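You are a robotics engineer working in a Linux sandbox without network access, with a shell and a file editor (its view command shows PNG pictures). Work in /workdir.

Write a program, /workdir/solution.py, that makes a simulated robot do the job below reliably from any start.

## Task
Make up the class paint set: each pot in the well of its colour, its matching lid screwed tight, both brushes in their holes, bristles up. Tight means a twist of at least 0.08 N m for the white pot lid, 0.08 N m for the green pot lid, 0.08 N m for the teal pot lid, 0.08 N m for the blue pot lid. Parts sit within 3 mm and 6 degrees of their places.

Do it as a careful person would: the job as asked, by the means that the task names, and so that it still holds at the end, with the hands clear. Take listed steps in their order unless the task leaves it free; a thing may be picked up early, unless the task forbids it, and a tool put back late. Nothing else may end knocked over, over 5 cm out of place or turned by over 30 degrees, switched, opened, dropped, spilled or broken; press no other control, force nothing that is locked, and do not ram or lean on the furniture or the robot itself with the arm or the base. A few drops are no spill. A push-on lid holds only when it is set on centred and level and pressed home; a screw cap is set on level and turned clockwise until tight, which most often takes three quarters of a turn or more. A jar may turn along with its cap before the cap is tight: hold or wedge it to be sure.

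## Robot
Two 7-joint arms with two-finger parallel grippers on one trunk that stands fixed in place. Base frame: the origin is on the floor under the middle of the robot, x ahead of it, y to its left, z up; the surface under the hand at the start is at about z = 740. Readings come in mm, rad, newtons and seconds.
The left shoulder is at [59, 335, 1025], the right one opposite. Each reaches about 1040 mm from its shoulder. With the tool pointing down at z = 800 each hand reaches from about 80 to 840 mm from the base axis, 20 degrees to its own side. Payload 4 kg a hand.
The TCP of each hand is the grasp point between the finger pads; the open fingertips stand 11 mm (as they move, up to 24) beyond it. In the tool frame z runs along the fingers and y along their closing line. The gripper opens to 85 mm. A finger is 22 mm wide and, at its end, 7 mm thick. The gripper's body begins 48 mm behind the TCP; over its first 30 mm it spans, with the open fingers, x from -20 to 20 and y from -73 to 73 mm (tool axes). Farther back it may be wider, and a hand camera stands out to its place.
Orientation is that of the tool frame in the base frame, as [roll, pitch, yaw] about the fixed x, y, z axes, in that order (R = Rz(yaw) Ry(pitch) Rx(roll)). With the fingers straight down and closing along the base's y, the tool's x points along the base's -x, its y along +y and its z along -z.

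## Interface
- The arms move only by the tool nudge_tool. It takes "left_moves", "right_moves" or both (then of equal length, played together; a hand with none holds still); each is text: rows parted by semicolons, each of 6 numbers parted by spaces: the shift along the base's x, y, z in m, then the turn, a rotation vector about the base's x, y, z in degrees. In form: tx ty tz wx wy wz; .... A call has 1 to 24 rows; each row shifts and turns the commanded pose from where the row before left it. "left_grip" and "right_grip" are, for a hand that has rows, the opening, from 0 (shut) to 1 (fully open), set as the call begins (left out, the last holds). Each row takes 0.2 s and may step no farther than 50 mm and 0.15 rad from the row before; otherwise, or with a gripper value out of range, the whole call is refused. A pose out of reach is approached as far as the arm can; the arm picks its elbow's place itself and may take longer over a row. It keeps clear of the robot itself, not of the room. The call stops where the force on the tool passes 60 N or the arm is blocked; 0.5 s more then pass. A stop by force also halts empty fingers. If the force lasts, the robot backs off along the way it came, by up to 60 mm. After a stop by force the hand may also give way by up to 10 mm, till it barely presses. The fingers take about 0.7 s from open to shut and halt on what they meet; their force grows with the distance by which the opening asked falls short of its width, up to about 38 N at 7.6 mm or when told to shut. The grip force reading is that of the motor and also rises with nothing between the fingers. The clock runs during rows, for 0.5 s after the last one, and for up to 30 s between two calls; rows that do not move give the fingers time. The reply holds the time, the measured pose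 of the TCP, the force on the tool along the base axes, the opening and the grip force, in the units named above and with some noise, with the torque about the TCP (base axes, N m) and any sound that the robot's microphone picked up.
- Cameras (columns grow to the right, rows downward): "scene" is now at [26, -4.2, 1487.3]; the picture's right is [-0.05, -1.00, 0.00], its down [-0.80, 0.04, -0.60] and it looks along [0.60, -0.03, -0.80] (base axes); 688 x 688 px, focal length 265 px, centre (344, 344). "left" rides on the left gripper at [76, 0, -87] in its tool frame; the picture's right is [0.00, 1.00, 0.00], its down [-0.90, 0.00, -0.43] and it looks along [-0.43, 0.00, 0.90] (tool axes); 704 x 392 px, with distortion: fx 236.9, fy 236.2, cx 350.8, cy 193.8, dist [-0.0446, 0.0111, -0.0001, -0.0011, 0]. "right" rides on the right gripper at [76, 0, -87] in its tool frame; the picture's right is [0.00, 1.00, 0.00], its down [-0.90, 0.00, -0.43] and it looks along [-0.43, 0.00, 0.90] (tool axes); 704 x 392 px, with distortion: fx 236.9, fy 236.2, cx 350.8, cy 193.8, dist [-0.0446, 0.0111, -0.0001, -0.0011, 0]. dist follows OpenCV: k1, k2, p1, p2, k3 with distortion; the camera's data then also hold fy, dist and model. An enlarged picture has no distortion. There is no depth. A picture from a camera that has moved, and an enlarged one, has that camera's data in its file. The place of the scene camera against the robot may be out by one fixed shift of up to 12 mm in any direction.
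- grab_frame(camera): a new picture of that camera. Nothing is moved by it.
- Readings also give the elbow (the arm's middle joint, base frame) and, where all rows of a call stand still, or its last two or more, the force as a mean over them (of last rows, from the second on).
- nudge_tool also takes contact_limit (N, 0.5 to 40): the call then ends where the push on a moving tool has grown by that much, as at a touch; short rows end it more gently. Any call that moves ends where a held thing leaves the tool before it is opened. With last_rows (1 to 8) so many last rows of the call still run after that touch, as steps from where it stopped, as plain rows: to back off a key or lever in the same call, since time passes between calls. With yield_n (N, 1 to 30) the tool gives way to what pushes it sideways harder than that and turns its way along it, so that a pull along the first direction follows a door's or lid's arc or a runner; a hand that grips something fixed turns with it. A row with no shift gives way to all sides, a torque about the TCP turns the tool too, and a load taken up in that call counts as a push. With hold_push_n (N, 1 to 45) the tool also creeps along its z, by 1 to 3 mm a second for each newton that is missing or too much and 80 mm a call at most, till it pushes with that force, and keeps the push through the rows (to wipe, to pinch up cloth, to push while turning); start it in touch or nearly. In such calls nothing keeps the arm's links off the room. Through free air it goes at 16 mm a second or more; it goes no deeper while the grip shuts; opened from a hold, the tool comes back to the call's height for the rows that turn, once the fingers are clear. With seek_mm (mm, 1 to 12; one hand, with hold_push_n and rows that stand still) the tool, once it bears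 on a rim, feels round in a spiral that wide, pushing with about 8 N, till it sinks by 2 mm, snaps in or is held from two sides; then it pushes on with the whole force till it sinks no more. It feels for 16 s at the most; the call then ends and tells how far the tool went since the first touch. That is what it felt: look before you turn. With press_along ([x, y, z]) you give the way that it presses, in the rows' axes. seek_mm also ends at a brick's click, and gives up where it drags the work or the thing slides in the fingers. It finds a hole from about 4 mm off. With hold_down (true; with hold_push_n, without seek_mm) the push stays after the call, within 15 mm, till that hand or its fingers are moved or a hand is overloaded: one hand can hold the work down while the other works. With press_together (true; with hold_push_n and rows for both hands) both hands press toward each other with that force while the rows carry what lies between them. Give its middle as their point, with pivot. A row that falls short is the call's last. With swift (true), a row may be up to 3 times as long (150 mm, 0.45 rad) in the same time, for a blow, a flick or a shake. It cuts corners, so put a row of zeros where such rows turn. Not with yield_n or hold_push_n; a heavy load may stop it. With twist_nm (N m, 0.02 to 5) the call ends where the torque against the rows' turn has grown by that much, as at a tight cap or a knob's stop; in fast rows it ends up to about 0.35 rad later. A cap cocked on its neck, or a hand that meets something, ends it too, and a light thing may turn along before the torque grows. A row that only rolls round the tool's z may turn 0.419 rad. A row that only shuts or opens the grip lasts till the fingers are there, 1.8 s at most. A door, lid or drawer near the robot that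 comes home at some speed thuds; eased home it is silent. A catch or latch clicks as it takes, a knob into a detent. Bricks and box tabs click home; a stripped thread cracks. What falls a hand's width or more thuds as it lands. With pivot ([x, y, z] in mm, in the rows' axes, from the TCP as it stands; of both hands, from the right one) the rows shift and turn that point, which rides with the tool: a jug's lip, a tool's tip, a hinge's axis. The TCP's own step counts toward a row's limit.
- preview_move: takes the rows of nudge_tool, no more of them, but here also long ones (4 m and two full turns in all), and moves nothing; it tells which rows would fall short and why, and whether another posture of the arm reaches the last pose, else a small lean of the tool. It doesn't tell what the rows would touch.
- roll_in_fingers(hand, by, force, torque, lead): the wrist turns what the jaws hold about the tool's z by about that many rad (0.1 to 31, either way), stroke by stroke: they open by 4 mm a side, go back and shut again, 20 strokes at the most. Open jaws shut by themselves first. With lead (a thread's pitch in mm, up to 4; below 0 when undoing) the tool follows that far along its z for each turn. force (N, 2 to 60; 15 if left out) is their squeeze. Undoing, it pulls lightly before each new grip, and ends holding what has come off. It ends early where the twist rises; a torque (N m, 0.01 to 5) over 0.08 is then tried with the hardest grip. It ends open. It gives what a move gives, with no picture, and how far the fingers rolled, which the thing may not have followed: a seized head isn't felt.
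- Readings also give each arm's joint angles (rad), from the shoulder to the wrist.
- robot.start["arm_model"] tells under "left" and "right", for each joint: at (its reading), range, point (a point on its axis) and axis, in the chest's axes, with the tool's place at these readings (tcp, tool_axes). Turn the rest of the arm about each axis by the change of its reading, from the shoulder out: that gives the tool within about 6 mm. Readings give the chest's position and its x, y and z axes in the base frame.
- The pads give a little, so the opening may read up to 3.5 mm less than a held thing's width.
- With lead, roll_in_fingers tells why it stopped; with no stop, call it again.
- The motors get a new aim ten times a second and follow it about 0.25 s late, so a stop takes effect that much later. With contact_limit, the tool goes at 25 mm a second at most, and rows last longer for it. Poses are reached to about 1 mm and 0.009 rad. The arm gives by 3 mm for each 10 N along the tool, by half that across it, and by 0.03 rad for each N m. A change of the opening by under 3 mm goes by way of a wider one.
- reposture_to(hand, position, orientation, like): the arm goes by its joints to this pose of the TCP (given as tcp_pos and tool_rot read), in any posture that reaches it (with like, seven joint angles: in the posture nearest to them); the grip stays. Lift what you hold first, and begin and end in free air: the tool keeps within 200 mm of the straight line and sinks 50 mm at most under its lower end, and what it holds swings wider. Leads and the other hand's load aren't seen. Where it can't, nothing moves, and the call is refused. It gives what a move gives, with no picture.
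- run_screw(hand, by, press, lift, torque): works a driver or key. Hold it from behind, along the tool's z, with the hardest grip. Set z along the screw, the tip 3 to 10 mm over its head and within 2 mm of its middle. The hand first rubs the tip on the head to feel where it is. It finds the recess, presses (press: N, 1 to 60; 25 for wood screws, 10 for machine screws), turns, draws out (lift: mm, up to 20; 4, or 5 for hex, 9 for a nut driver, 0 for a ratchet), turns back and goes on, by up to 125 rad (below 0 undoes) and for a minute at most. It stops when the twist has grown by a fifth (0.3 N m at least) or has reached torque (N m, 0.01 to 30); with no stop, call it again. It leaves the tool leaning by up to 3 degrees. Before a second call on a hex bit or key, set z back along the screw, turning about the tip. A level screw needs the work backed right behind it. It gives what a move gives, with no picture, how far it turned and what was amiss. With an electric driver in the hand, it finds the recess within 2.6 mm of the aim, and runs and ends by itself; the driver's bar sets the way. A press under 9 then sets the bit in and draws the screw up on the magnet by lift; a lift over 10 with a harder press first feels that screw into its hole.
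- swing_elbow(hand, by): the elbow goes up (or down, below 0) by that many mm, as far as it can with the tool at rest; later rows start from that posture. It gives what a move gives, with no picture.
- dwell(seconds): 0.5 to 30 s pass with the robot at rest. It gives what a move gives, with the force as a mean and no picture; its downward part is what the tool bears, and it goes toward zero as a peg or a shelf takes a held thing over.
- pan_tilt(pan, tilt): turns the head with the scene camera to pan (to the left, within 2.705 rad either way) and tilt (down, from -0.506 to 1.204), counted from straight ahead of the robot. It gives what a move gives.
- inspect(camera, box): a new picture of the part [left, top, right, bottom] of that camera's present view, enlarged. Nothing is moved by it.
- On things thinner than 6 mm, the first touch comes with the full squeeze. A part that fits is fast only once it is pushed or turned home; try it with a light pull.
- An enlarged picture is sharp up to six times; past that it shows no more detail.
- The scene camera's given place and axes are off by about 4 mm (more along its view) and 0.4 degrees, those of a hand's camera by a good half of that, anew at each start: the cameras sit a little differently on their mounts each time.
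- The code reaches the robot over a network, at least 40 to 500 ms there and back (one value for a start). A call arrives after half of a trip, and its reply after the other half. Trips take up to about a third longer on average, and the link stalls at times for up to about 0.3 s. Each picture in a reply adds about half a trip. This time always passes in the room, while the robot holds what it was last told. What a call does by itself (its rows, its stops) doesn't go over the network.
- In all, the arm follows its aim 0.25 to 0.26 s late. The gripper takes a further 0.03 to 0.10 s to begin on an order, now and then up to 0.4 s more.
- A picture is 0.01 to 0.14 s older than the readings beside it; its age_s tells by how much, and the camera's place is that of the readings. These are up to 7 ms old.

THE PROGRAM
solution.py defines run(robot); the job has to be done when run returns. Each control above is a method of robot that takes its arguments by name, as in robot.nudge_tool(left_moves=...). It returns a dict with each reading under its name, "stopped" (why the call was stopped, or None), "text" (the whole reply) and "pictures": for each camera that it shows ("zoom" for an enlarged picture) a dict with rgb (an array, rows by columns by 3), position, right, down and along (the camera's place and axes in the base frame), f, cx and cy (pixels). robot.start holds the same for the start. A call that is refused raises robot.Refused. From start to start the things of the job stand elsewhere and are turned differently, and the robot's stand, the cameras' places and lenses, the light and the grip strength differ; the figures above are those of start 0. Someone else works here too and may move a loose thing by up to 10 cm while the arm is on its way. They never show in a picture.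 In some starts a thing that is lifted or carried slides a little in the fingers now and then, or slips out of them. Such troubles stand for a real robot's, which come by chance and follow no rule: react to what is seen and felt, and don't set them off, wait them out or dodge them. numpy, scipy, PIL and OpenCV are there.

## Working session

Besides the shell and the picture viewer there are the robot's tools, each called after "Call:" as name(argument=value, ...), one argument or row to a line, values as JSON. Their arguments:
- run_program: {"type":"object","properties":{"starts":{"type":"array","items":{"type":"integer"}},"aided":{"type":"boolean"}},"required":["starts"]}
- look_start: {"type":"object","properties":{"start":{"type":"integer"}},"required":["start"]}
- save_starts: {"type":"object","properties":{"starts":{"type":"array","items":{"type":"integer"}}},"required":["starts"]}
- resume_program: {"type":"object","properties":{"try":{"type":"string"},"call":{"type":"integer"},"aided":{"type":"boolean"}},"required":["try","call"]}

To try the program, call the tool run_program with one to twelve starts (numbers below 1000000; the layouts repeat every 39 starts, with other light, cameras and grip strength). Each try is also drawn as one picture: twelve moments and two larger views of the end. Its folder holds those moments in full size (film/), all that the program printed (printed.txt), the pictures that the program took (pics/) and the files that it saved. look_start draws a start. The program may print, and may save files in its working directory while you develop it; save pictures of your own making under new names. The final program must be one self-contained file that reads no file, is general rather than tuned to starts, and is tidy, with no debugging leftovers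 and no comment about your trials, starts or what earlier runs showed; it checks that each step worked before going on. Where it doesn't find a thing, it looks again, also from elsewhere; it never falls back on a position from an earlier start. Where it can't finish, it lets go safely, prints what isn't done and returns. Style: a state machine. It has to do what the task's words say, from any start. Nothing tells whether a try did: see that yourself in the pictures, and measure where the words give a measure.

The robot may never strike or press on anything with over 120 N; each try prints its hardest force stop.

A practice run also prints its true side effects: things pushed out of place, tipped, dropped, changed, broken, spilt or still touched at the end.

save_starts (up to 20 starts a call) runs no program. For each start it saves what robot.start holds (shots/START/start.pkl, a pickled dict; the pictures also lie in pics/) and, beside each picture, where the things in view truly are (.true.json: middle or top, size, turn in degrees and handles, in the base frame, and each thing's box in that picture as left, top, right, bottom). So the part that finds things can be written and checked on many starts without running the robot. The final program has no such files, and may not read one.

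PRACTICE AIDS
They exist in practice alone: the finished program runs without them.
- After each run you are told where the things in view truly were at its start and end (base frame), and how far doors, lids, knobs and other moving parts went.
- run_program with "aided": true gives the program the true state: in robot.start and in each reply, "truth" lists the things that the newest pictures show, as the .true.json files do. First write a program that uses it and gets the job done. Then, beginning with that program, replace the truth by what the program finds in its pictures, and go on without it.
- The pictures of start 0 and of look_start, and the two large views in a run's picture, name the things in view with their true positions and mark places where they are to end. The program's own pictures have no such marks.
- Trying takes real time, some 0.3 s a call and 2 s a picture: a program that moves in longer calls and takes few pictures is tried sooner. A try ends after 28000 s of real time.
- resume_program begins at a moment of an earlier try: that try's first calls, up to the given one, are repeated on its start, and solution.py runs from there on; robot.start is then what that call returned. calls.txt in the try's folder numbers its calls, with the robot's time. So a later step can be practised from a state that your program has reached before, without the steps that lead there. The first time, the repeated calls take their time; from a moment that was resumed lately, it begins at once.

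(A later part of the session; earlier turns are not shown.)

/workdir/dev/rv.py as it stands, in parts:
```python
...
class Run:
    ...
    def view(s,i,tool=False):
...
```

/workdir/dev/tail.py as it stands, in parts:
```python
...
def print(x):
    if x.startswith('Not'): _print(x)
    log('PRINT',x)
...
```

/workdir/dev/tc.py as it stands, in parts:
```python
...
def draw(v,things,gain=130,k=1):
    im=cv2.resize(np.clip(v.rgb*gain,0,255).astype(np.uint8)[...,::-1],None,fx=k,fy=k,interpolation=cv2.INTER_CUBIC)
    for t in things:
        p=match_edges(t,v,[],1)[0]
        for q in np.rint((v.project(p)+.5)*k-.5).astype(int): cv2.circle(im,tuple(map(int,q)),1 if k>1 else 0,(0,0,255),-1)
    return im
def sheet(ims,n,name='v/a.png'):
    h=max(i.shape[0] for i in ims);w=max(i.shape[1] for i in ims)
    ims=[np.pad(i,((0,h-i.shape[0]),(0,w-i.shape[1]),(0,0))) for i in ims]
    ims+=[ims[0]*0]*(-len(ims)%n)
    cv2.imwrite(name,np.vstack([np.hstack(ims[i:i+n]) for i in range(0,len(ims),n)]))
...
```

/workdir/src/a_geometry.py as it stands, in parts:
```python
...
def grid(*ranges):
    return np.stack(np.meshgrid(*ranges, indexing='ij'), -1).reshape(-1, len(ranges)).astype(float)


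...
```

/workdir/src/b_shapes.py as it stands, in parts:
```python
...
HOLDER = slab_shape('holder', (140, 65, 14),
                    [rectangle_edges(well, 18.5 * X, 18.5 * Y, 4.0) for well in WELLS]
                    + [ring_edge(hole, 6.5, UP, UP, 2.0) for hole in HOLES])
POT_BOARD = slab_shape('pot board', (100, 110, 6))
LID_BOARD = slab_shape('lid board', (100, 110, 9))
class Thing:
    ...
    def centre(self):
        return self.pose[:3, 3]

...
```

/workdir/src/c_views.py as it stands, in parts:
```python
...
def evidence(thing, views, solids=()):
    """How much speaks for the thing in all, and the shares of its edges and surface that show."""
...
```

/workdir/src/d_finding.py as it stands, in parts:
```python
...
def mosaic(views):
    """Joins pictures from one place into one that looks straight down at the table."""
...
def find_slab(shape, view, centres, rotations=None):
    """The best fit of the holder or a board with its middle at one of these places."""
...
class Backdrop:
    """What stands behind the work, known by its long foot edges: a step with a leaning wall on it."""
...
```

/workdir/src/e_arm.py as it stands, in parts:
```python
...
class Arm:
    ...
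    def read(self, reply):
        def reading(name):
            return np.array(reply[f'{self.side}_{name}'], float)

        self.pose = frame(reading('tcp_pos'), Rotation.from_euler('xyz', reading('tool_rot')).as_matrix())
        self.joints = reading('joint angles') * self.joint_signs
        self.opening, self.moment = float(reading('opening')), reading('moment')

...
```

Call:
run_program(
  starts=[1,2,3,4,7,10,13,20,21,22,31,34],
  aided=true,
)

```text
start 1: the program ran to its end; ended at 809 s after 515 calls; force stops 0; side effects: none; picture: runs/012_start1/film.png
truly, at the start (base frame, mm): paint pot holder middle [534.0, 12.0, 754.0], turned 166.0 degrees; white enamel pot middle [650.0, 223.0, 778.0], turned 80.0 degrees; green enamel pot middle [505.0, 384.0, 766.0], turned -40.0 degrees; teal enamel pot middle [457.0, 156.0, 766.0], turned 25.0 degrees; blue enamel pot middle [561.0, 317.0, 778.0], turned 2.0 degrees; chubby yellow brush middle [688.0, -345.0, 821.0], turned -90.0 degrees; chubby yellow brush middle [688.0, -275.0, 821.0], turned -90.0 degrees; white pot lid middle [471.0, -281.0, 746.0], turned -71.0 degrees; green pot lid middle [672.0, -448.0, 746.0], turned -179.0 degrees; teal pot lid middle [498.0, -417.0, 756.0], turned 159.0 degrees; blue pot lid middle [605.0, -187.0, 746.0], turned -123.0 degrees; pot board middle [597.0, 250.0, 746.0], turned -95.0 degrees; lid board middle [608.0, -315.0, 749.0], turned -90.0 degrees; leaflet middle [859.0, -10.0, 873.0], turned -87.0 degrees
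truly, at the end (base frame, mm): paint pot holder middle [534.0, 12.0, 754.0], turned 166.0 degrees; white enamel pot middle [632.0, 0.0, 778.0], turned 76.0 degrees; green enamel pot middle [569.0, 16.0, 778.0], turned -104.0 degrees; teal enamel pot middle [504.0, 31.0, 778.0], turned 76.0 degrees; blue enamel pot middle [440.0, 48.0, 778.0], turned -13.0 degrees; chubby yellow brush middle [459.0, -15.0, 827.0], turned -49.0 degrees; chubby yellow brush middle [588.0, -46.0, 827.0], turned -58.0 degrees; white pot lid middle [632.0, 0.0, 801.0], turned 127.0 degrees; green pot lid middle [569.0, 16.0, 801.0], turned 83.0 degrees; teal pot lid middle [504.0, 31.0, 801.0], turned 158.0 degrees; blue pot lid middle [440.0, 48.0, 801.0], turned 28.0 degrees; lid board middle [608.0, -315.0, 749.0], turned -90.0 degrees; pot board middle [597.0, 250.0, 746.0], turned -95.0 degrees

start 2: the program ran to its end; ended at 421 s after 158 calls; force stops 0; side effects: none; picture: runs/012_start2/film.png
truly, at the start (base frame, mm): paint pot holder middle [589.0, -6.0, 754.0], turned -92.0 degrees; white enamel pot middle [476.0, 99.0, 766.0], turned -10.0 degrees; green enamel pot middle [624.0, 346.0, 778.0], turned -70.0 degrees; teal enamel pot middle [688.0, 265.0, 778.0], turned 8.0 degrees; blue enamel pot middle [445.0, 390.0, 758.0], turned -98.0 degrees; chubby yellow brush middle [688.0, -295.0, 821.0], turned -90.0 degrees; chubby yellow brush middle [688.0, -225.0, 821.0], turned -90.0 degrees; white pot lid middle [714.0, 45.0, 746.0], turned 128.0 degrees; green pot lid middle [509.0, -192.0, 764.0], turned -84.0 degrees; teal pot lid middle [450.0, -286.0, 746.0], turned -166.0 degrees; blue pot lid middle [544.0, -410.0, 746.0], turned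 -139.0 degrees; pot board middle [608.0, 305.0, 746.0], turned -90.0 degrees; lid board middle [608.0, -265.0, 749.0], turned -90.0 degrees; teal t-shirt middle [869.0, 404.0, 777.0], its own corners (two of the hem, then the upper outer ends) [[804.0, 402.0, 745.0], [858.0, 396.0, 746.0], [905.0, 305.0, 745.0], [816.0, 477.0, 745.0]], the middle of its top edge [936.0, 392.0, 746.0], 18% lying open; cream shirt basket middle [863.0, 390.0, 770.0], turned -90.0 degrees
truly, at the end (base frame, mm): paint pot holder middle [589.0, -6.0, 754.0], turned -92.0 degrees; white enamel pot middle [476.0, 99.0, 766.0], turned -10.0 degrees; green enamel pot middle [624.0, 346.0, 778.0], turned -70.0 degrees; teal enamel pot middle [688.0, 265.0, 778.0], turned 8.0 degrees; blue enamel pot middle [445.0, 390.0, 758.0], turned -98.0 degrees; chubby yellow brush middle [688.0, -295.0, 821.0], turned -90.0 degrees; chubby yellow brush middle [688.0, -225.0, 821.0], turned -90.0 degrees; white pot lid middle [714.0, 45.0, 746.0], turned 128.0 degrees; green pot lid middle [509.0, -192.0, 764.0], turned -84.0 degrees; teal pot lid middle [450.0, -286.0, 746.0], turned -166.0 degrees; blue pot lid middle [544.0, -410.0, 746.0], turned -139.0 degrees; pot board middle [608.0, 305.0, 746.0], turned -90.0 degrees; lid board middle [608.0, -265.0, 749.0], turned -90.0 degrees
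Not done: white pot
Not done: green pot
Not done: teal pot
Not done: blue pot
Not done: white lid
Not done: green lid
Not done: teal lid
Not done: blue lid
Not done: yellow brush
Not done: yellow brush

start 3: the program ran to its end; ended at 846 s after 544 calls; force stops 0; side effects: none; picture: runs/012_start3/film.png
truly, at the start (base frame, mm): paint pot holder middle [598.0, 70.0, 754.0], turned -90.0 degrees; white enamel pot middle [448.0, 104.0, 766.0], turned 161.0 degrees; green enamel pot middle [645.0, 344.0, 778.0], turned -173.0 degrees; teal enamel pot middle [518.0, 454.0, 778.0], turned 140.0 degrees; blue enamel pot middle [701.0, 88.0, 766.0], turned 115.0 degrees; chubby yellow brush middle [699.0, -240.0, 821.0], turned -94.0 degrees; chubby yellow brush middle [704.0, -171.0, 821.0], turned -94.0 degrees; white pot lid middle [466.0, 19.0, 746.0], turned -16.0 degrees; green pot lid middle [732.0, -136.0, 764.0], turned 85.0 degrees; teal pot lid middle [447.0, -192.0, 746.0], turned -20.0 degrees; blue pot lid middle [507.0, -116.0, 757.0], turned -95.0 degrees; pot board middle [606.0, 359.0, 746.0], turned -99.0 degrees; lid board middle [621.0, -204.0, 749.0], turned -94.0 degrees
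truly, at the end (base frame, mm): paint pot holder middle [598.0, 70.0, 754.0], turned -90.0 degrees; white enamel pot middle [586.0, 169.0, 778.0], turned -180.0 degrees; green enamel pot middle [586.0, 103.0, 778.0], turned 180.0 degrees; teal enamel pot middle [586.0, 37.0, 778.0], turned 90.0 degrees; blue enamel pot middle [586.0, -29.0, 778.0], turned 90.0 degrees; chubby yellow brush middle [642.0, 4.0, 827.0], turned -69.0 degrees; chubby yellow brush middle [642.0, 135.0, 827.0], turned -59.0 degrees; white pot lid middle [586.0, 169.0, 801.0], turned -170.0 degrees; green pot lid middle [586.0, 103.0, 801.0], turned -29.0 degrees; teal pot lid middle [586.0, 37.0, 801.0], turned -174.0 degrees; blue pot lid middle [586.0, -29.0, 801.0], turned 57.0 degrees; pot board middle [606.0, 359.0, 746.0], turned -99.0 degrees; lid board middle [621.0, -204.0, 749.0], turned -94.0 degrees

start 4: the program ran to its end; ended at 1278 s after 688 calls; force stops 0; side effects: none; picture: runs/012_start4/film.png
truly, at the start (base frame, mm): paint pot holder middle [560.0, 63.0, 754.0], turned 13.0 degrees; white enamel pot middle [522.0, 453.0, 766.0], turned -165.0 degrees; green enamel pot middle [514.0, 372.0, 766.0], turned 60.0 degrees; teal enamel pot middle [585.0, 335.0, 778.0], turned 92.0 degrees; blue enamel pot middle [541.0, 212.0, 766.0], turned 112.0 degrees; chubby yellow brush middle [738.0, -245.0, 821.0], turned -90.0 degrees; chubby yellow brush middle [738.0, -175.0, 821.0], turned -90.0 degrees; white pot lid middle [743.0, -126.0, 764.0], turned 123.0 degrees; green pot lid middle [492.0, -290.0, 746.0], turned -61.0 degrees; teal pot lid middle [747.0, -338.0, 746.0], turned -90.0 degrees; blue pot lid middle [659.0, -364.0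, 746.0], turned -78.0 degrees; pot board middle [672.0, 369.0, 746.0], turned -94.0 degrees; lid board middle [658.0, -215.0, 749.0], turned -90.0 degrees; leaflet middle [913.0, 75.0, 873.0], turned -92.0 degrees
truly, at the end (base frame, mm): paint pot holder middle [560.0, 63.0, 754.0], turned 12.0 degrees; white enamel pot middle [466.0, 30.0, 778.0], turned 102.0 degrees; green enamel pot middle [530.0, 43.0, 778.0], turned 12.0 degrees; teal enamel pot middle [594.0, 58.0, 778.0], turned 12.0 degrees; blue enamel pot middle [659.0, 72.0, 778.0], turned 103.0 degrees; chubby yellow brush middle [614.0, 120.0, 827.0], turned -59.0 degrees; chubby yellow brush middle [486.0, 91.0, 827.0], turned -51.0 degrees; white pot lid middle [466.0, 30.0, 801.0], turned 170.0 degrees; green pot lid middle [530.0, 43.0, 801.0], turned 154.0 degrees; teal pot lid middle [594.0, 58.0, 801.0], turned 137.0 degrees; blue pot lid middle [659.0, 72.0, 801.0], turned -59.0 degrees; pot board middle [672.0, 369.0, 746.0], turned -94.0 degrees

start 7: the program did not end by itself; ended at 72 s after 34 calls; force stops 0; side effects: none; picture: runs/012_start7/film.png
truly, at the start (base frame, mm): paint pot holder middle [520.0, -2.0, 754.0], turned 149.0 degrees; white enamel pot middle [785.0, 111.0, 758.0], turned 27.0 degrees; green enamel pot middle [549.0, 286.0, 778.0], turned -36.0 degrees; teal enamel pot middle [563.0, 343.0, 778.0], turned 91.0 degrees; blue enamel pot middle [489.0, 201.0, 758.0], turned -89.0 degrees; chubby yellow brush middle [702.0, -353.0, 821.0], turned -89.0 degrees; chubby yellow brush middle [701.0, -283.0, 821.0], turned -89.0 degrees; white pot lid middle [656.0, -279.0, 764.0], turned -104.0 degrees; green pot lid middle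 [635.0, -444.0, 757.0], turned 10.0 degrees; teal pot lid middle [685.0, -395.0, 764.0], turned 18.0 degrees; blue pot lid middle [515.0, -428.0, 756.0], turned 142.0 degrees; lid board middle [622.0, -325.0, 749.0], turned -89.0 degrees; pot board middle [658.0, 255.0, 746.0], turned -90.0 degrees
truly, at the end (base frame, mm): paint pot holder middle [520.0, -2.0, 754.0], turned 149.0 degrees; white enamel pot middle [785.0, 111.0, 758.0], turned 27.0 degrees; green enamel pot middle [549.0, 286.0, 778.0], turned -36.0 degrees; teal enamel pot middle [563.0, 343.0, 778.0], turned 91.0 degrees; blue enamel pot middle [489.0, 201.0, 758.0], turned -89.0 degrees; chubby yellow brush middle [702.0, -353.0, 821.0], turned -89.0 degrees; chubby yellow brush middle [701.0, -283.0, 821.0], turned -89.0 degrees; white pot lid middle [656.0, -279.0, 764.0], turned -104.0 degrees; green pot lid middle [635.0, -444.0, 757.0], turned 10.0 degrees; teal pot lid middle [685.0, -395.0, 764.0], turned 18.0 degrees; blue pot lid middle [515.0, -428.0, 756.0], turned 142.0 degrees; pot board middle [658.0, 255.0, 746.0], turned -90.0 degrees

start 10: the program ran to its end; ended at 939 s after 597 calls; force stops 0; side effects: none; picture: runs/012_start10/film.png
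truly, at the start (base frame, mm): paint pot holder middle [645.0, 63.0, 754.0], turned -89.0 degrees; white enamel pot middle [657.0, 419.0, 778.0], turned -113.0 degrees; green enamel pot middle [754.0, 159.0, 766.0], turned -149.0 degrees; teal enamel pot middle [591.0, 484.0, 766.0], turned -14.0 degrees; blue enamel pot middle [534.0, 80.0, 766.0], turned 57.0 degrees; chubby yellow brush middle [698.0, -252.0, 821.0], turned -99.0 degrees; chubby yellow brush middle [708.0, -183.0, 821.0], turned -99.0 degrees; white pot lid middle [737.0, -266.0, 757.0], turned 83.0 degrees; green pot lid middle [692.0, -141.0, 764.0], turned 5.0 degrees; teal pot lid middle [698.0, -344.0, 746.0], turned -85.0 degrees; blue pot lid middle [500.0, 4.0, 746.0], turned -156.0 degrees; lid board middle [623.0, -211.0, 749.0], turned -99.0 degrees; pot board middle [651.0, 337.0, 746.0], turned -90.0 degrees
truly, at the end (base frame, mm): paint pot holder middle [646.0, 62.0, 754.0], turned -89.0 degrees; white enamel pot middle [632.0, 161.0, 778.0], turned -89.0 degrees; green enamel pot middle [633.0, 95.0, 778.0], turned 180.0 degrees; teal enamel pot middle [635.0, 29.0, 778.0], turned 1.0 degrees; blue enamel pot middle [635.0, -37.0, 778.0], turned 1.0 degrees; chubby yellow brush middle [690.0, -4.0, 827.0], turned -71.0 degrees; chubby yellow brush middle [689.0, 128.0, 827.0], turned -82.0 degrees; white pot lid middle [632.0, 161.0, 801.0], turned -55.0 degrees; green pot lid middle [633.0, 95.0, 801.0], turned -119.0 degrees; teal pot lid middle [635.0, 29.0, 801.0], turned -151.0 degrees; blue pot lid middle [635.0, -37.0, 801.0], turned 27.0 degrees; pot board middle [651.0, 337.0, 746.0], turned -90.0 degrees; lid board middle [623.0, -211.0, 749.0], turned -99.0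 degrees

start 13: the program ran to its end; ended at 1220 s after 621 calls; force stops 0; side effects: none; picture: runs/012_start13/film.png
truly, at the start (base frame, mm): paint pot holder middle [461.0, -76.0, 754.0], turned 112.0 degrees; white enamel pot middle [454.0, 223.0, 766.0], turned 16.0 degrees; green enamel pot middle [608.0, 310.0, 778.0], turned -30.0 degrees; teal enamel pot middle [662.0, 11.0, 766.0], turned -100.0 degrees; blue enamel pot middle [744.0, 217.0, 758.0], turned 93.0 degrees; chubby yellow brush middle [688.0, -409.0, 821.0], turned -85.0 degrees; chubby yellow brush middle [682.0, -340.0, 821.0], turned -85.0 degrees; white pot lid middle [629.0, -532.0, 746.0], turned 106.0 degrees; green pot lid middle [620.0, -149.0, 746.0], turned -56.0 degrees; teal pot lid middle [538.0, -392.0, 764.0], turned 6.0 degrees; blue pot lid middle [550.0, -452.0, 764.0], turned 91.0 degrees; pot board middle [607.0, 212.0, 746.0], turned -90.0 degrees; lid board middle [606.0, -386.0, 749.0], turned -85.0 degrees; leaflet middle [869.0, -53.0, 873.0], turned -92.0 degrees
truly, at the end (base frame, mm): paint pot holder middle [461.0, -76.0, 754.0], turned 112.0 degrees; white enamel pot middle [508.0, -163.0, 778.0], turned 22.0 degrees; green enamel pot middle [484.0, -102.0, 778.0], turned -68.0 degrees; teal enamel pot middle [460.0, -40.0, 778.0], turned -158.0 degrees; blue enamel pot middle [435.0, 21.0, 778.0], turned -159.0 degrees; chubby yellow brush middle [395.0, -31.0, 827.0], turned -37.0 degrees; chubby yellow brush middle [444.0, -153.0, 827.0], turned -63.0 degrees; white pot lid middle [508.0, -163.0, 801.0], turned 50.0 degrees; green pot lid middle [484.0, -102.0, 801.0], turned 125.0 degrees; teal pot lid middle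 [460.0, -40.0, 801.0], turned -128.0 degrees; blue pot lid middle [435.0, 21.0, 801.0], turned -45.0 degrees; lid board middle [606.0, -386.0, 749.0], turned -85.0 degrees; pot board middle [606.0, 212.0, 746.0], turned -89.0 degrees

start 20: the program ran to its end; ended at 171 s after 159 calls; force stops 0; side effects: none; picture: runs/012_start20/film.png
truly, at the start (base frame, mm): paint pot holder middle [472.0, 87.0, 754.0], turned 176.0 degrees; white enamel pot middle [641.0, 312.0, 778.0], turned -4.0 degrees; green enamel pot middle [712.0, 148.0, 766.0], turned 110.0 degrees; teal enamel pot middle [743.0, 303.0, 770.0], turned 13.0 degrees; blue enamel pot middle [585.0, 438.0, 766.0], turned 97.0 degrees; chubby yellow brush middle [688.0, -295.0, 821.0], turned -90.0 degrees; chubby yellow brush middle [688.0, -225.0, 821.0], turned -90.0 degrees; white pot lid middle [719.0, -362.0, 756.0], turned -109.0 degrees; green pot lid middle [601.0, -154.0, 756.0], turned -107.0 degrees; teal pot lid middle [551.0, -80.0, 746.0], turned 8.0 degrees; blue pot lid middle [599.0, -408.0, 746.0], turned 57.0 degrees; pot board middle [608.0, 305.0, 746.0], turned -90.0 degrees
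truly, at the end (base frame, mm): paint pot holder middle [472.0, 87.0, 754.0], turned 176.0 degrees; white enamel pot middle [641.0, 312.0, 778.0], turned -4.0 degrees; green enamel pot middle [712.0, 148.0, 766.0], turned 110.0 degrees; teal enamel pot middle [743.0, 303.0, 770.0], turned 13.0 degrees; blue enamel pot middle [585.0, 438.0, 766.0], turned 97.0 degrees; chubby yellow brush middle [688.0, -295.0, 821.0], turned -90.0 degrees; chubby yellow brush middle [688.0, -225.0, 821.0], turned -90.0 degrees; white pot lid middle [719.0, -362.0, 756.0], turned -109.0 degrees; green pot lid middle [601.0, -154.0, 756.0], turned -107.0 degrees; teal pot lid middle [551.0, -80.0, 746.0], turned 8.0 degrees; blue pot lid middle [599.0, -408.0, 746.0], turned 57.0 degrees; pot board middle [608.0, 305.0, 746.0], turned -90.0 degrees; lid board middle [608.0, -265.0, 749.0], turned -90.0 degrees
Not done: white pot
Not done: green pot
Not done: teal pot
Not done: blue pot
Not done: white lid
Not done: green lid
Not done: teal lid
Not done: blue lid
Not done: yellow brush
Not done: yellow brush

start 21: the program ran to its end; ended at 1257 s after 637 calls; force stops 0; side effects: none; picture: runs/012_start21/film.png
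truly, at the start (base frame, mm): paint pot holder middle [595.0, 25.0, 754.0], turned -87.0 degrees; white enamel pot middle [471.0, 100.0, 766.0], turned 133.0 degrees; green enamel pot middle [443.0, 345.0, 758.0], turned -170.0 degrees; teal enamel pot middle [638.0, 375.0, 778.0], turned 4.0 degrees; blue enamel pot middle [743.0, 469.0, 758.0], turned -145.0 degrees; chubby yellow brush middle [656.0, -318.0, 821.0], turned -93.0 degrees; chubby yellow brush middle [659.0, -248.0, 821.0], turned -93.0 degrees; white pot lid middle [602.0, -195.0, 764.0], turned -155.0 degrees; green pot lid middle [540.0, -361.0, 764.0], turned 146.0 degrees; teal pot lid middle [719.0, -19.0, 746.0], turned 130.0 degrees; blue pot lid middle [442.0, -23.0, 746.0], turned 148.0 degrees; lid board middle [578.0, -285.0, 749.0], turned -93.0 degrees; pot board middle [607.0, 323.0, 746.0], turned -93.0 degrees
truly, at the end (base frame, mm): paint pot holder middle [595.0, 25.0, 754.0], turned -87.0 degrees; white enamel pot middle [578.0, 123.0, 778.0], turned -177.0 degrees; green enamel pot middle [581.0, 57.0, 778.0], turned 93.0 degrees; teal enamel pot middle [585.0, -9.0, 778.0], turned 3.0 degrees; blue enamel pot middle [588.0, -74.0, 778.0], turned 93.0 degrees; chubby yellow brush middle [635.0, 93.0, 827.0], turned -65.0 degrees; chubby yellow brush middle [642.0, -38.0, 827.0], turned -67.0 degrees; white pot lid middle [578.0, 123.0, 801.0], turned 61.0 degrees; green pot lid middle [581.0, 57.0, 801.0], turned 8.0 degrees; teal pot lid middle [585.0, -9.0, 801.0], turned -52.0 degrees; blue pot lid middle [588.0, -74.0, 801.0], turned -37.0 degrees; pot board middle [607.0, 323.0, 746.0], turned -93.0 degrees; lid board middle [578.0, -285.0, 749.0], turned -93.0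 degrees

start 22: the program did not end by itself; ended at 64 s after 34 calls; force stops 0; side effects: none; picture: runs/012_start22/film.png
truly, at the start (base frame, mm): paint pot holder middle [598.0, 20.0, 754.0], turned -90.0 degrees; white enamel pot middle [689.0, 321.0, 778.0], turned -89.0 degrees; green enamel pot middle [698.0, 381.0, 778.0], turned 76.0 degrees; teal enamel pot middle [598.0, 325.0, 778.0], turned 139.0 degrees; blue enamel pot middle [719.0, -56.0, 766.0], turned 76.0 degrees; chubby yellow brush middle [688.0, -295.0, 821.0], turned -90.0 degrees; chubby yellow brush middle [688.0, -225.0, 821.0], turned -90.0 degrees; white pot lid middle [439.0, 77.0, 746.0], turned 26.0 degrees; green pot lid middle [723.0, -145.0, 746.0], turned 95.0 degrees; teal pot lid middle [613.0, -154.0, 756.0], turned -173.0 degrees; blue pot lid middle [594.0, -395.0, 746.0], turned 59.0 degrees; lid board middle [608.0, -265.0, 749.0], turned -90.0 degrees; pot board middle [608.0, 325.0, 746.0], turned -102.0 degrees; orange t-shirt middle [867.0, -358.0, 781.0], its own corners (two of the hem, then the upper outer ends) [[849.0, -390.0, 745.0], [856.0, -330.0, 746.0], [838.0, -262.0, 745.0], [902.0, -422.0, 745.0]], the middle of its top edge [860.0, -325.0, 802.0], 16% lying open; grey shirt basket middle [863.0, -350.0, 770.0], turned -90.0 degrees; leaflet middle [874.0, 22.0, 873.0], turned -89.0 degrees
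truly, at the end (base frame, mm): paint pot holder middle [598.0, 20.0, 754.0], turned -90.0 degrees; white enamel pot middle [689.0, 321.0, 778.0], turned -89.0 degrees; green enamel pot middle [698.0, 381.0, 778.0], turned 76.0 degrees; teal enamel pot middle [598.0, 325.0, 778.0], turned 139.0 degrees; blue enamel pot middle [719.0, -56.0, 766.0], turned 76.0 degrees; chubby yellow brush middle [688.0, -295.0, 821.0], turned -90.0 degrees; chubby yellow brush middle [688.0, -225.0, 821.0], turned -90.0 degrees; white pot lid middle [439.0, 77.0, 746.0], turned 26.0 degrees; green pot lid middle [723.0, -145.0, 746.0], turned 95.0 degrees; teal pot lid middle [613.0, -154.0, 756.0], turned -173.0 degrees; blue pot lid middle [594.0, -395.0, 746.0], turned 59.0 degrees; pot board middle [608.0, 325.0, 746.0], turned -102.0 degrees; leaflet middle [874.0, 22.0, 873.0], turned -89.0 degrees; lid board middle [608.0, -265.0, 749.0], turned -90.0 degrees

start 31: the program ran to its end; ended at 919 s after 510 calls; force stops 0; side effects: none; picture: runs/012_start31/film.png
truly, at the start (base frame, mm): paint pot holder middle [645.0, -47.0, 754.0], turned 178.0 degrees; white enamel pot middle [745.0, 104.0, 766.0], turned 166.0 degrees; green enamel pot middle [819.0, 322.0, 778.0], turned -84.0 degrees; teal enamel pot middle [548.0, 221.0, 766.0], turned 104.0 degrees; blue enamel pot middle [672.0, 248.0, 778.0], turned 131.0 degrees; chubby yellow brush middle [733.0, -374.0, 821.0], turned -118.0 degrees; chubby yellow brush middle [766.0, -312.0, 821.0], turned -118.0 degrees; white pot lid middle [680.0, -346.0, 764.0], turned 61.0 degrees; green pot lid middle [586.0, -279.0, 764.0], turned 3.0 degrees; teal pot lid middle [742.0, -218.0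, 756.0], turned -158.0 degrees; blue pot lid middle [688.0, -189.0, 756.0], turned 151.0 degrees; lid board middle [677.0, -309.0, 749.0], turned -118.0 degrees; pot board middle [712.0, 263.0, 746.0], turned -97.0 degrees
truly, at the end (base frame, mm): paint pot holder middle [645.0, -47.0, 754.0], turned 178.0 degrees; white enamel pot middle [745.0, -40.0, 778.0], turned 177.0 degrees; green enamel pot middle [679.0, -37.0, 778.0], turned -92.0 degrees; teal enamel pot middle [613.0, -34.0, 778.0], turned 87.0 degrees; blue enamel pot middle [547.0, -31.0, 778.0], turned 177.0 degrees; chubby yellow brush middle [709.0, -95.0, 827.0], turned -99.0 degrees; chubby yellow brush middle [577.0, -88.0, 827.0], turned -107.0 degrees; white pot lid middle [745.0, -40.0, 801.0], turned -108.0 degrees; green pot lid middle [679.0, -37.0, 801.0], turned -148.0 degrees; teal pot lid middle [613.0, -34.0, 801.0], turned 0.0 degrees; blue pot lid middle [547.0, -31.0, 801.0], turned -58.0 degrees; lid board middle [677.0, -309.0, 749.0], turned -118.0 degrees

start 34: the program did not end by itself; ended at 81 s after 42 calls; force stops 0; side effects: none; picture: runs/012_start34/film.png
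truly, at the start (base frame, mm): paint pot holder middle [598.0, -80.0, 754.0], turned -90.0 degrees; white enamel pot middle [672.0, 81.0, 770.0], turned -29.0 degrees; green enamel pot middle [713.0, 295.0, 778.0], turned -138.0 degrees; teal enamel pot middle [479.0, -25.0, 766.0], turned 17.0 degrees; blue enamel pot middle [446.0, 98.0, 766.0], turned -21.0 degrees; chubby yellow brush middle [698.0, -399.0, 821.0], turned -94.0 degrees; chubby yellow brush middle [703.0, -329.0, 821.0], turned -94.0 degrees; white pot lid middle [727.0, -67.0, 746.0], turned 94.0 degrees; green pot lid middle [638.0, -307.0, 764.0], turned -19.0 degrees; teal pot lid middle [755.0, -459.0, 758.0], turned -102.0 degrees; blue pot lid middle [446.0, -280.0, 746.0], turned -154.0 degrees; pot board middle [608.0, 205.0, 746.0], turned -90.0 degrees; lid board middle [621.0, -363.0, 749.0], turned -94.0 degrees
truly, at the end (base frame, mm): paint pot holder middle [598.0, -80.0, 754.0], turned -90.0 degrees; white enamel pot middle [672.0, 81.0, 770.0], turned -29.0 degrees; green enamel pot middle [713.0, 295.0, 778.0], turned -138.0 degrees; teal enamel pot middle [479.0, -25.0, 766.0], turned 17.0 degrees; blue enamel pot middle [446.0, 98.0, 766.0], turned -21.0 degrees; chubby yellow brush middle [698.0, -399.0, 821.0], turned -94.0 degrees; chubby yellow brush middle [703.0, -329.0, 821.0], turned -94.0 degrees; white pot lid middle [727.0, -67.0, 746.0], turned 94.0 degrees; green pot lid middle [638.0, -307.0, 764.0], turned -19.0 degrees; teal pot lid middle [755.0, -459.0, 758.0], turned -102.0 degrees; blue pot lid middle [446.0, -280.0, 746.0], turned -154.0 degrees; lid board middle [621.0, -363.0, 749.0], turned -94.0 degrees; pot board middle [608.0, 205.0, 746.0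], turned -90.0 degrees
```

```bash
cd /workdir; for s in 7 22 34; do echo "== $s"; ls runs/012_start$s; tail -c 300 runs/012_start$s/printed.txt; tail -n 2 runs/012_start$s/calls.txt | cut -c1-200; done; for s in 1 2 3 4 10 13 20 21 31; do echo "== $s"; grep PRINT runs/012_start$s/log.txt | grep -v "Not done" | cut -c14- | sort | uniq -c; done; free -m; cat /sys/fs/cgroup/memory.max /sys/fs/cgroup/memory.events 2>/dev/null
```

```text
== 7
calls.txt
film
film.png
pics
printed.txt
solution.py
33 72.0 s nudge_tool
34 72.1 s inspect
== 22
calls.txt
film
film.png
pics
printed.txt
solution.py
33 64.0 s nudge_tool
34 64.2 s inspect
== 34
calls.txt
film
film.png
pics
printed.txt
solution.py
41 80.7 s inspect
42 81.0 s inspect
== 1
== 2
     50 set_up, the table: the lid board is not to be seen
== 3
      1 pick, green pot: it has moved
== 4
      1 carry, teal pot: stopped in row 9 (left hand): the held thing left the tool; the commanded pose is now the measured one
      1 pick, teal lid: it has moved
== 10
      1 carry, blue pot: stopped in row 9 (right hand): the held thing left the tool; the commanded pose is now the measured one
      1 carry, white pot: it is not in the fingers
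      1 measure, white lid: it is not where it seemed to be
== 13
== 20
     50 set_up, the table: the holder is not to be seen
== 21
      4 pick, green pot: the arm cannot get there
== 31
               total        used        free      shared  buff/cache   available
Mem:            3984         332        3613          13         267        3652
Swap:              0           0           0
```

```bash
cd /workdir && dmesg 2>/dev/null | grep -i -E "killed|oom" | tail -4 | cut -c1-200; cat > dev/t14.py <<'E'
exec(open('dev/rv.py').read())
import resource
def mem(s): print(s,resource.getrusage(0).ru_maxrss//1024,'MB',round(time.process_time(),1))
mem('import')
ims=[]
for n in ('012_start2','012_start20'):
    r=Run(n);mem('run')
    m=mosaic([r.view(i) for i in range(3)]);mem('mosaic')
    m.tensor;mem('tensor')
    h=find_slab(HOLDER,m,grid(range(380,800,4),np.arange(-300,300,4),[0]));mem('holder')
    b=[find_slab(POT_BOARD,m,grid(range(380,800,4),np.arange(h.centre[1]+100,520,4),[0])),find_slab(LID_BOARD,m,grid(range(380,800,4),np.arange(-520,h.centre[1]-100,4),[0]))]
    for x in [h]+b: print(x.centre,evidence(x,[m]))
    Backdrop(m,[h]+b);mem('backdrop')
    im=draw(m,[h]+b);ims.append(cv2.resize(im,None,fx=.7,fy=.7,interpolation=cv2.INTER_AREA))
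sheet(ims,1)
E
python dev/t14.py
```

```text
import 83 MB 0.7
run 105 MB 0.8
mosaic 228 MB 1.2
tensor 324 MB 1.5
holder 324 MB 5.2
[596.32  -6.82 754.  ] Evidence(gain=np.float64(85.20687034398833), edges=np.float64(0.5444339213334703), surface=np.float64(0.5))
[611.53 306.1  746.  ] Evidence(gain=np.float64(50.50074959094838), edges=np.float64(0.6640509911021659), surface=np.float64(0.5))
[ 617.86 -270.97  749.  ] Evidence(gain=np.float64(8.244520388855069), edges=np.float64(0.3227139171850909), surface=np.float64(0.5))
backdrop 425 MB 6.6
run 425 MB 6.7
mosaic 425 MB 7.0
tensor 425 MB 7.2
holder 425 MB 11.0
[475.02  85.6  754.  ] Evidence(gain=np.float64(39.953038338898466), edges=np.float64(0.3890713961901448), surface=np.float64(0.5))
[616.2  305.23 746.  ] Evidence(gain=np.float64(26.245062528301652), edges=np.float64(0.46854565803493875), surface=np.float64(0.5))
[ 612.81 -276.57  749.  ] Evidence(gain=np.float64(27.007401804337874), edges=np.float64(0.4744243927615553), surface=np.float64(0.5))
backdrop 518 MB 12.5
```

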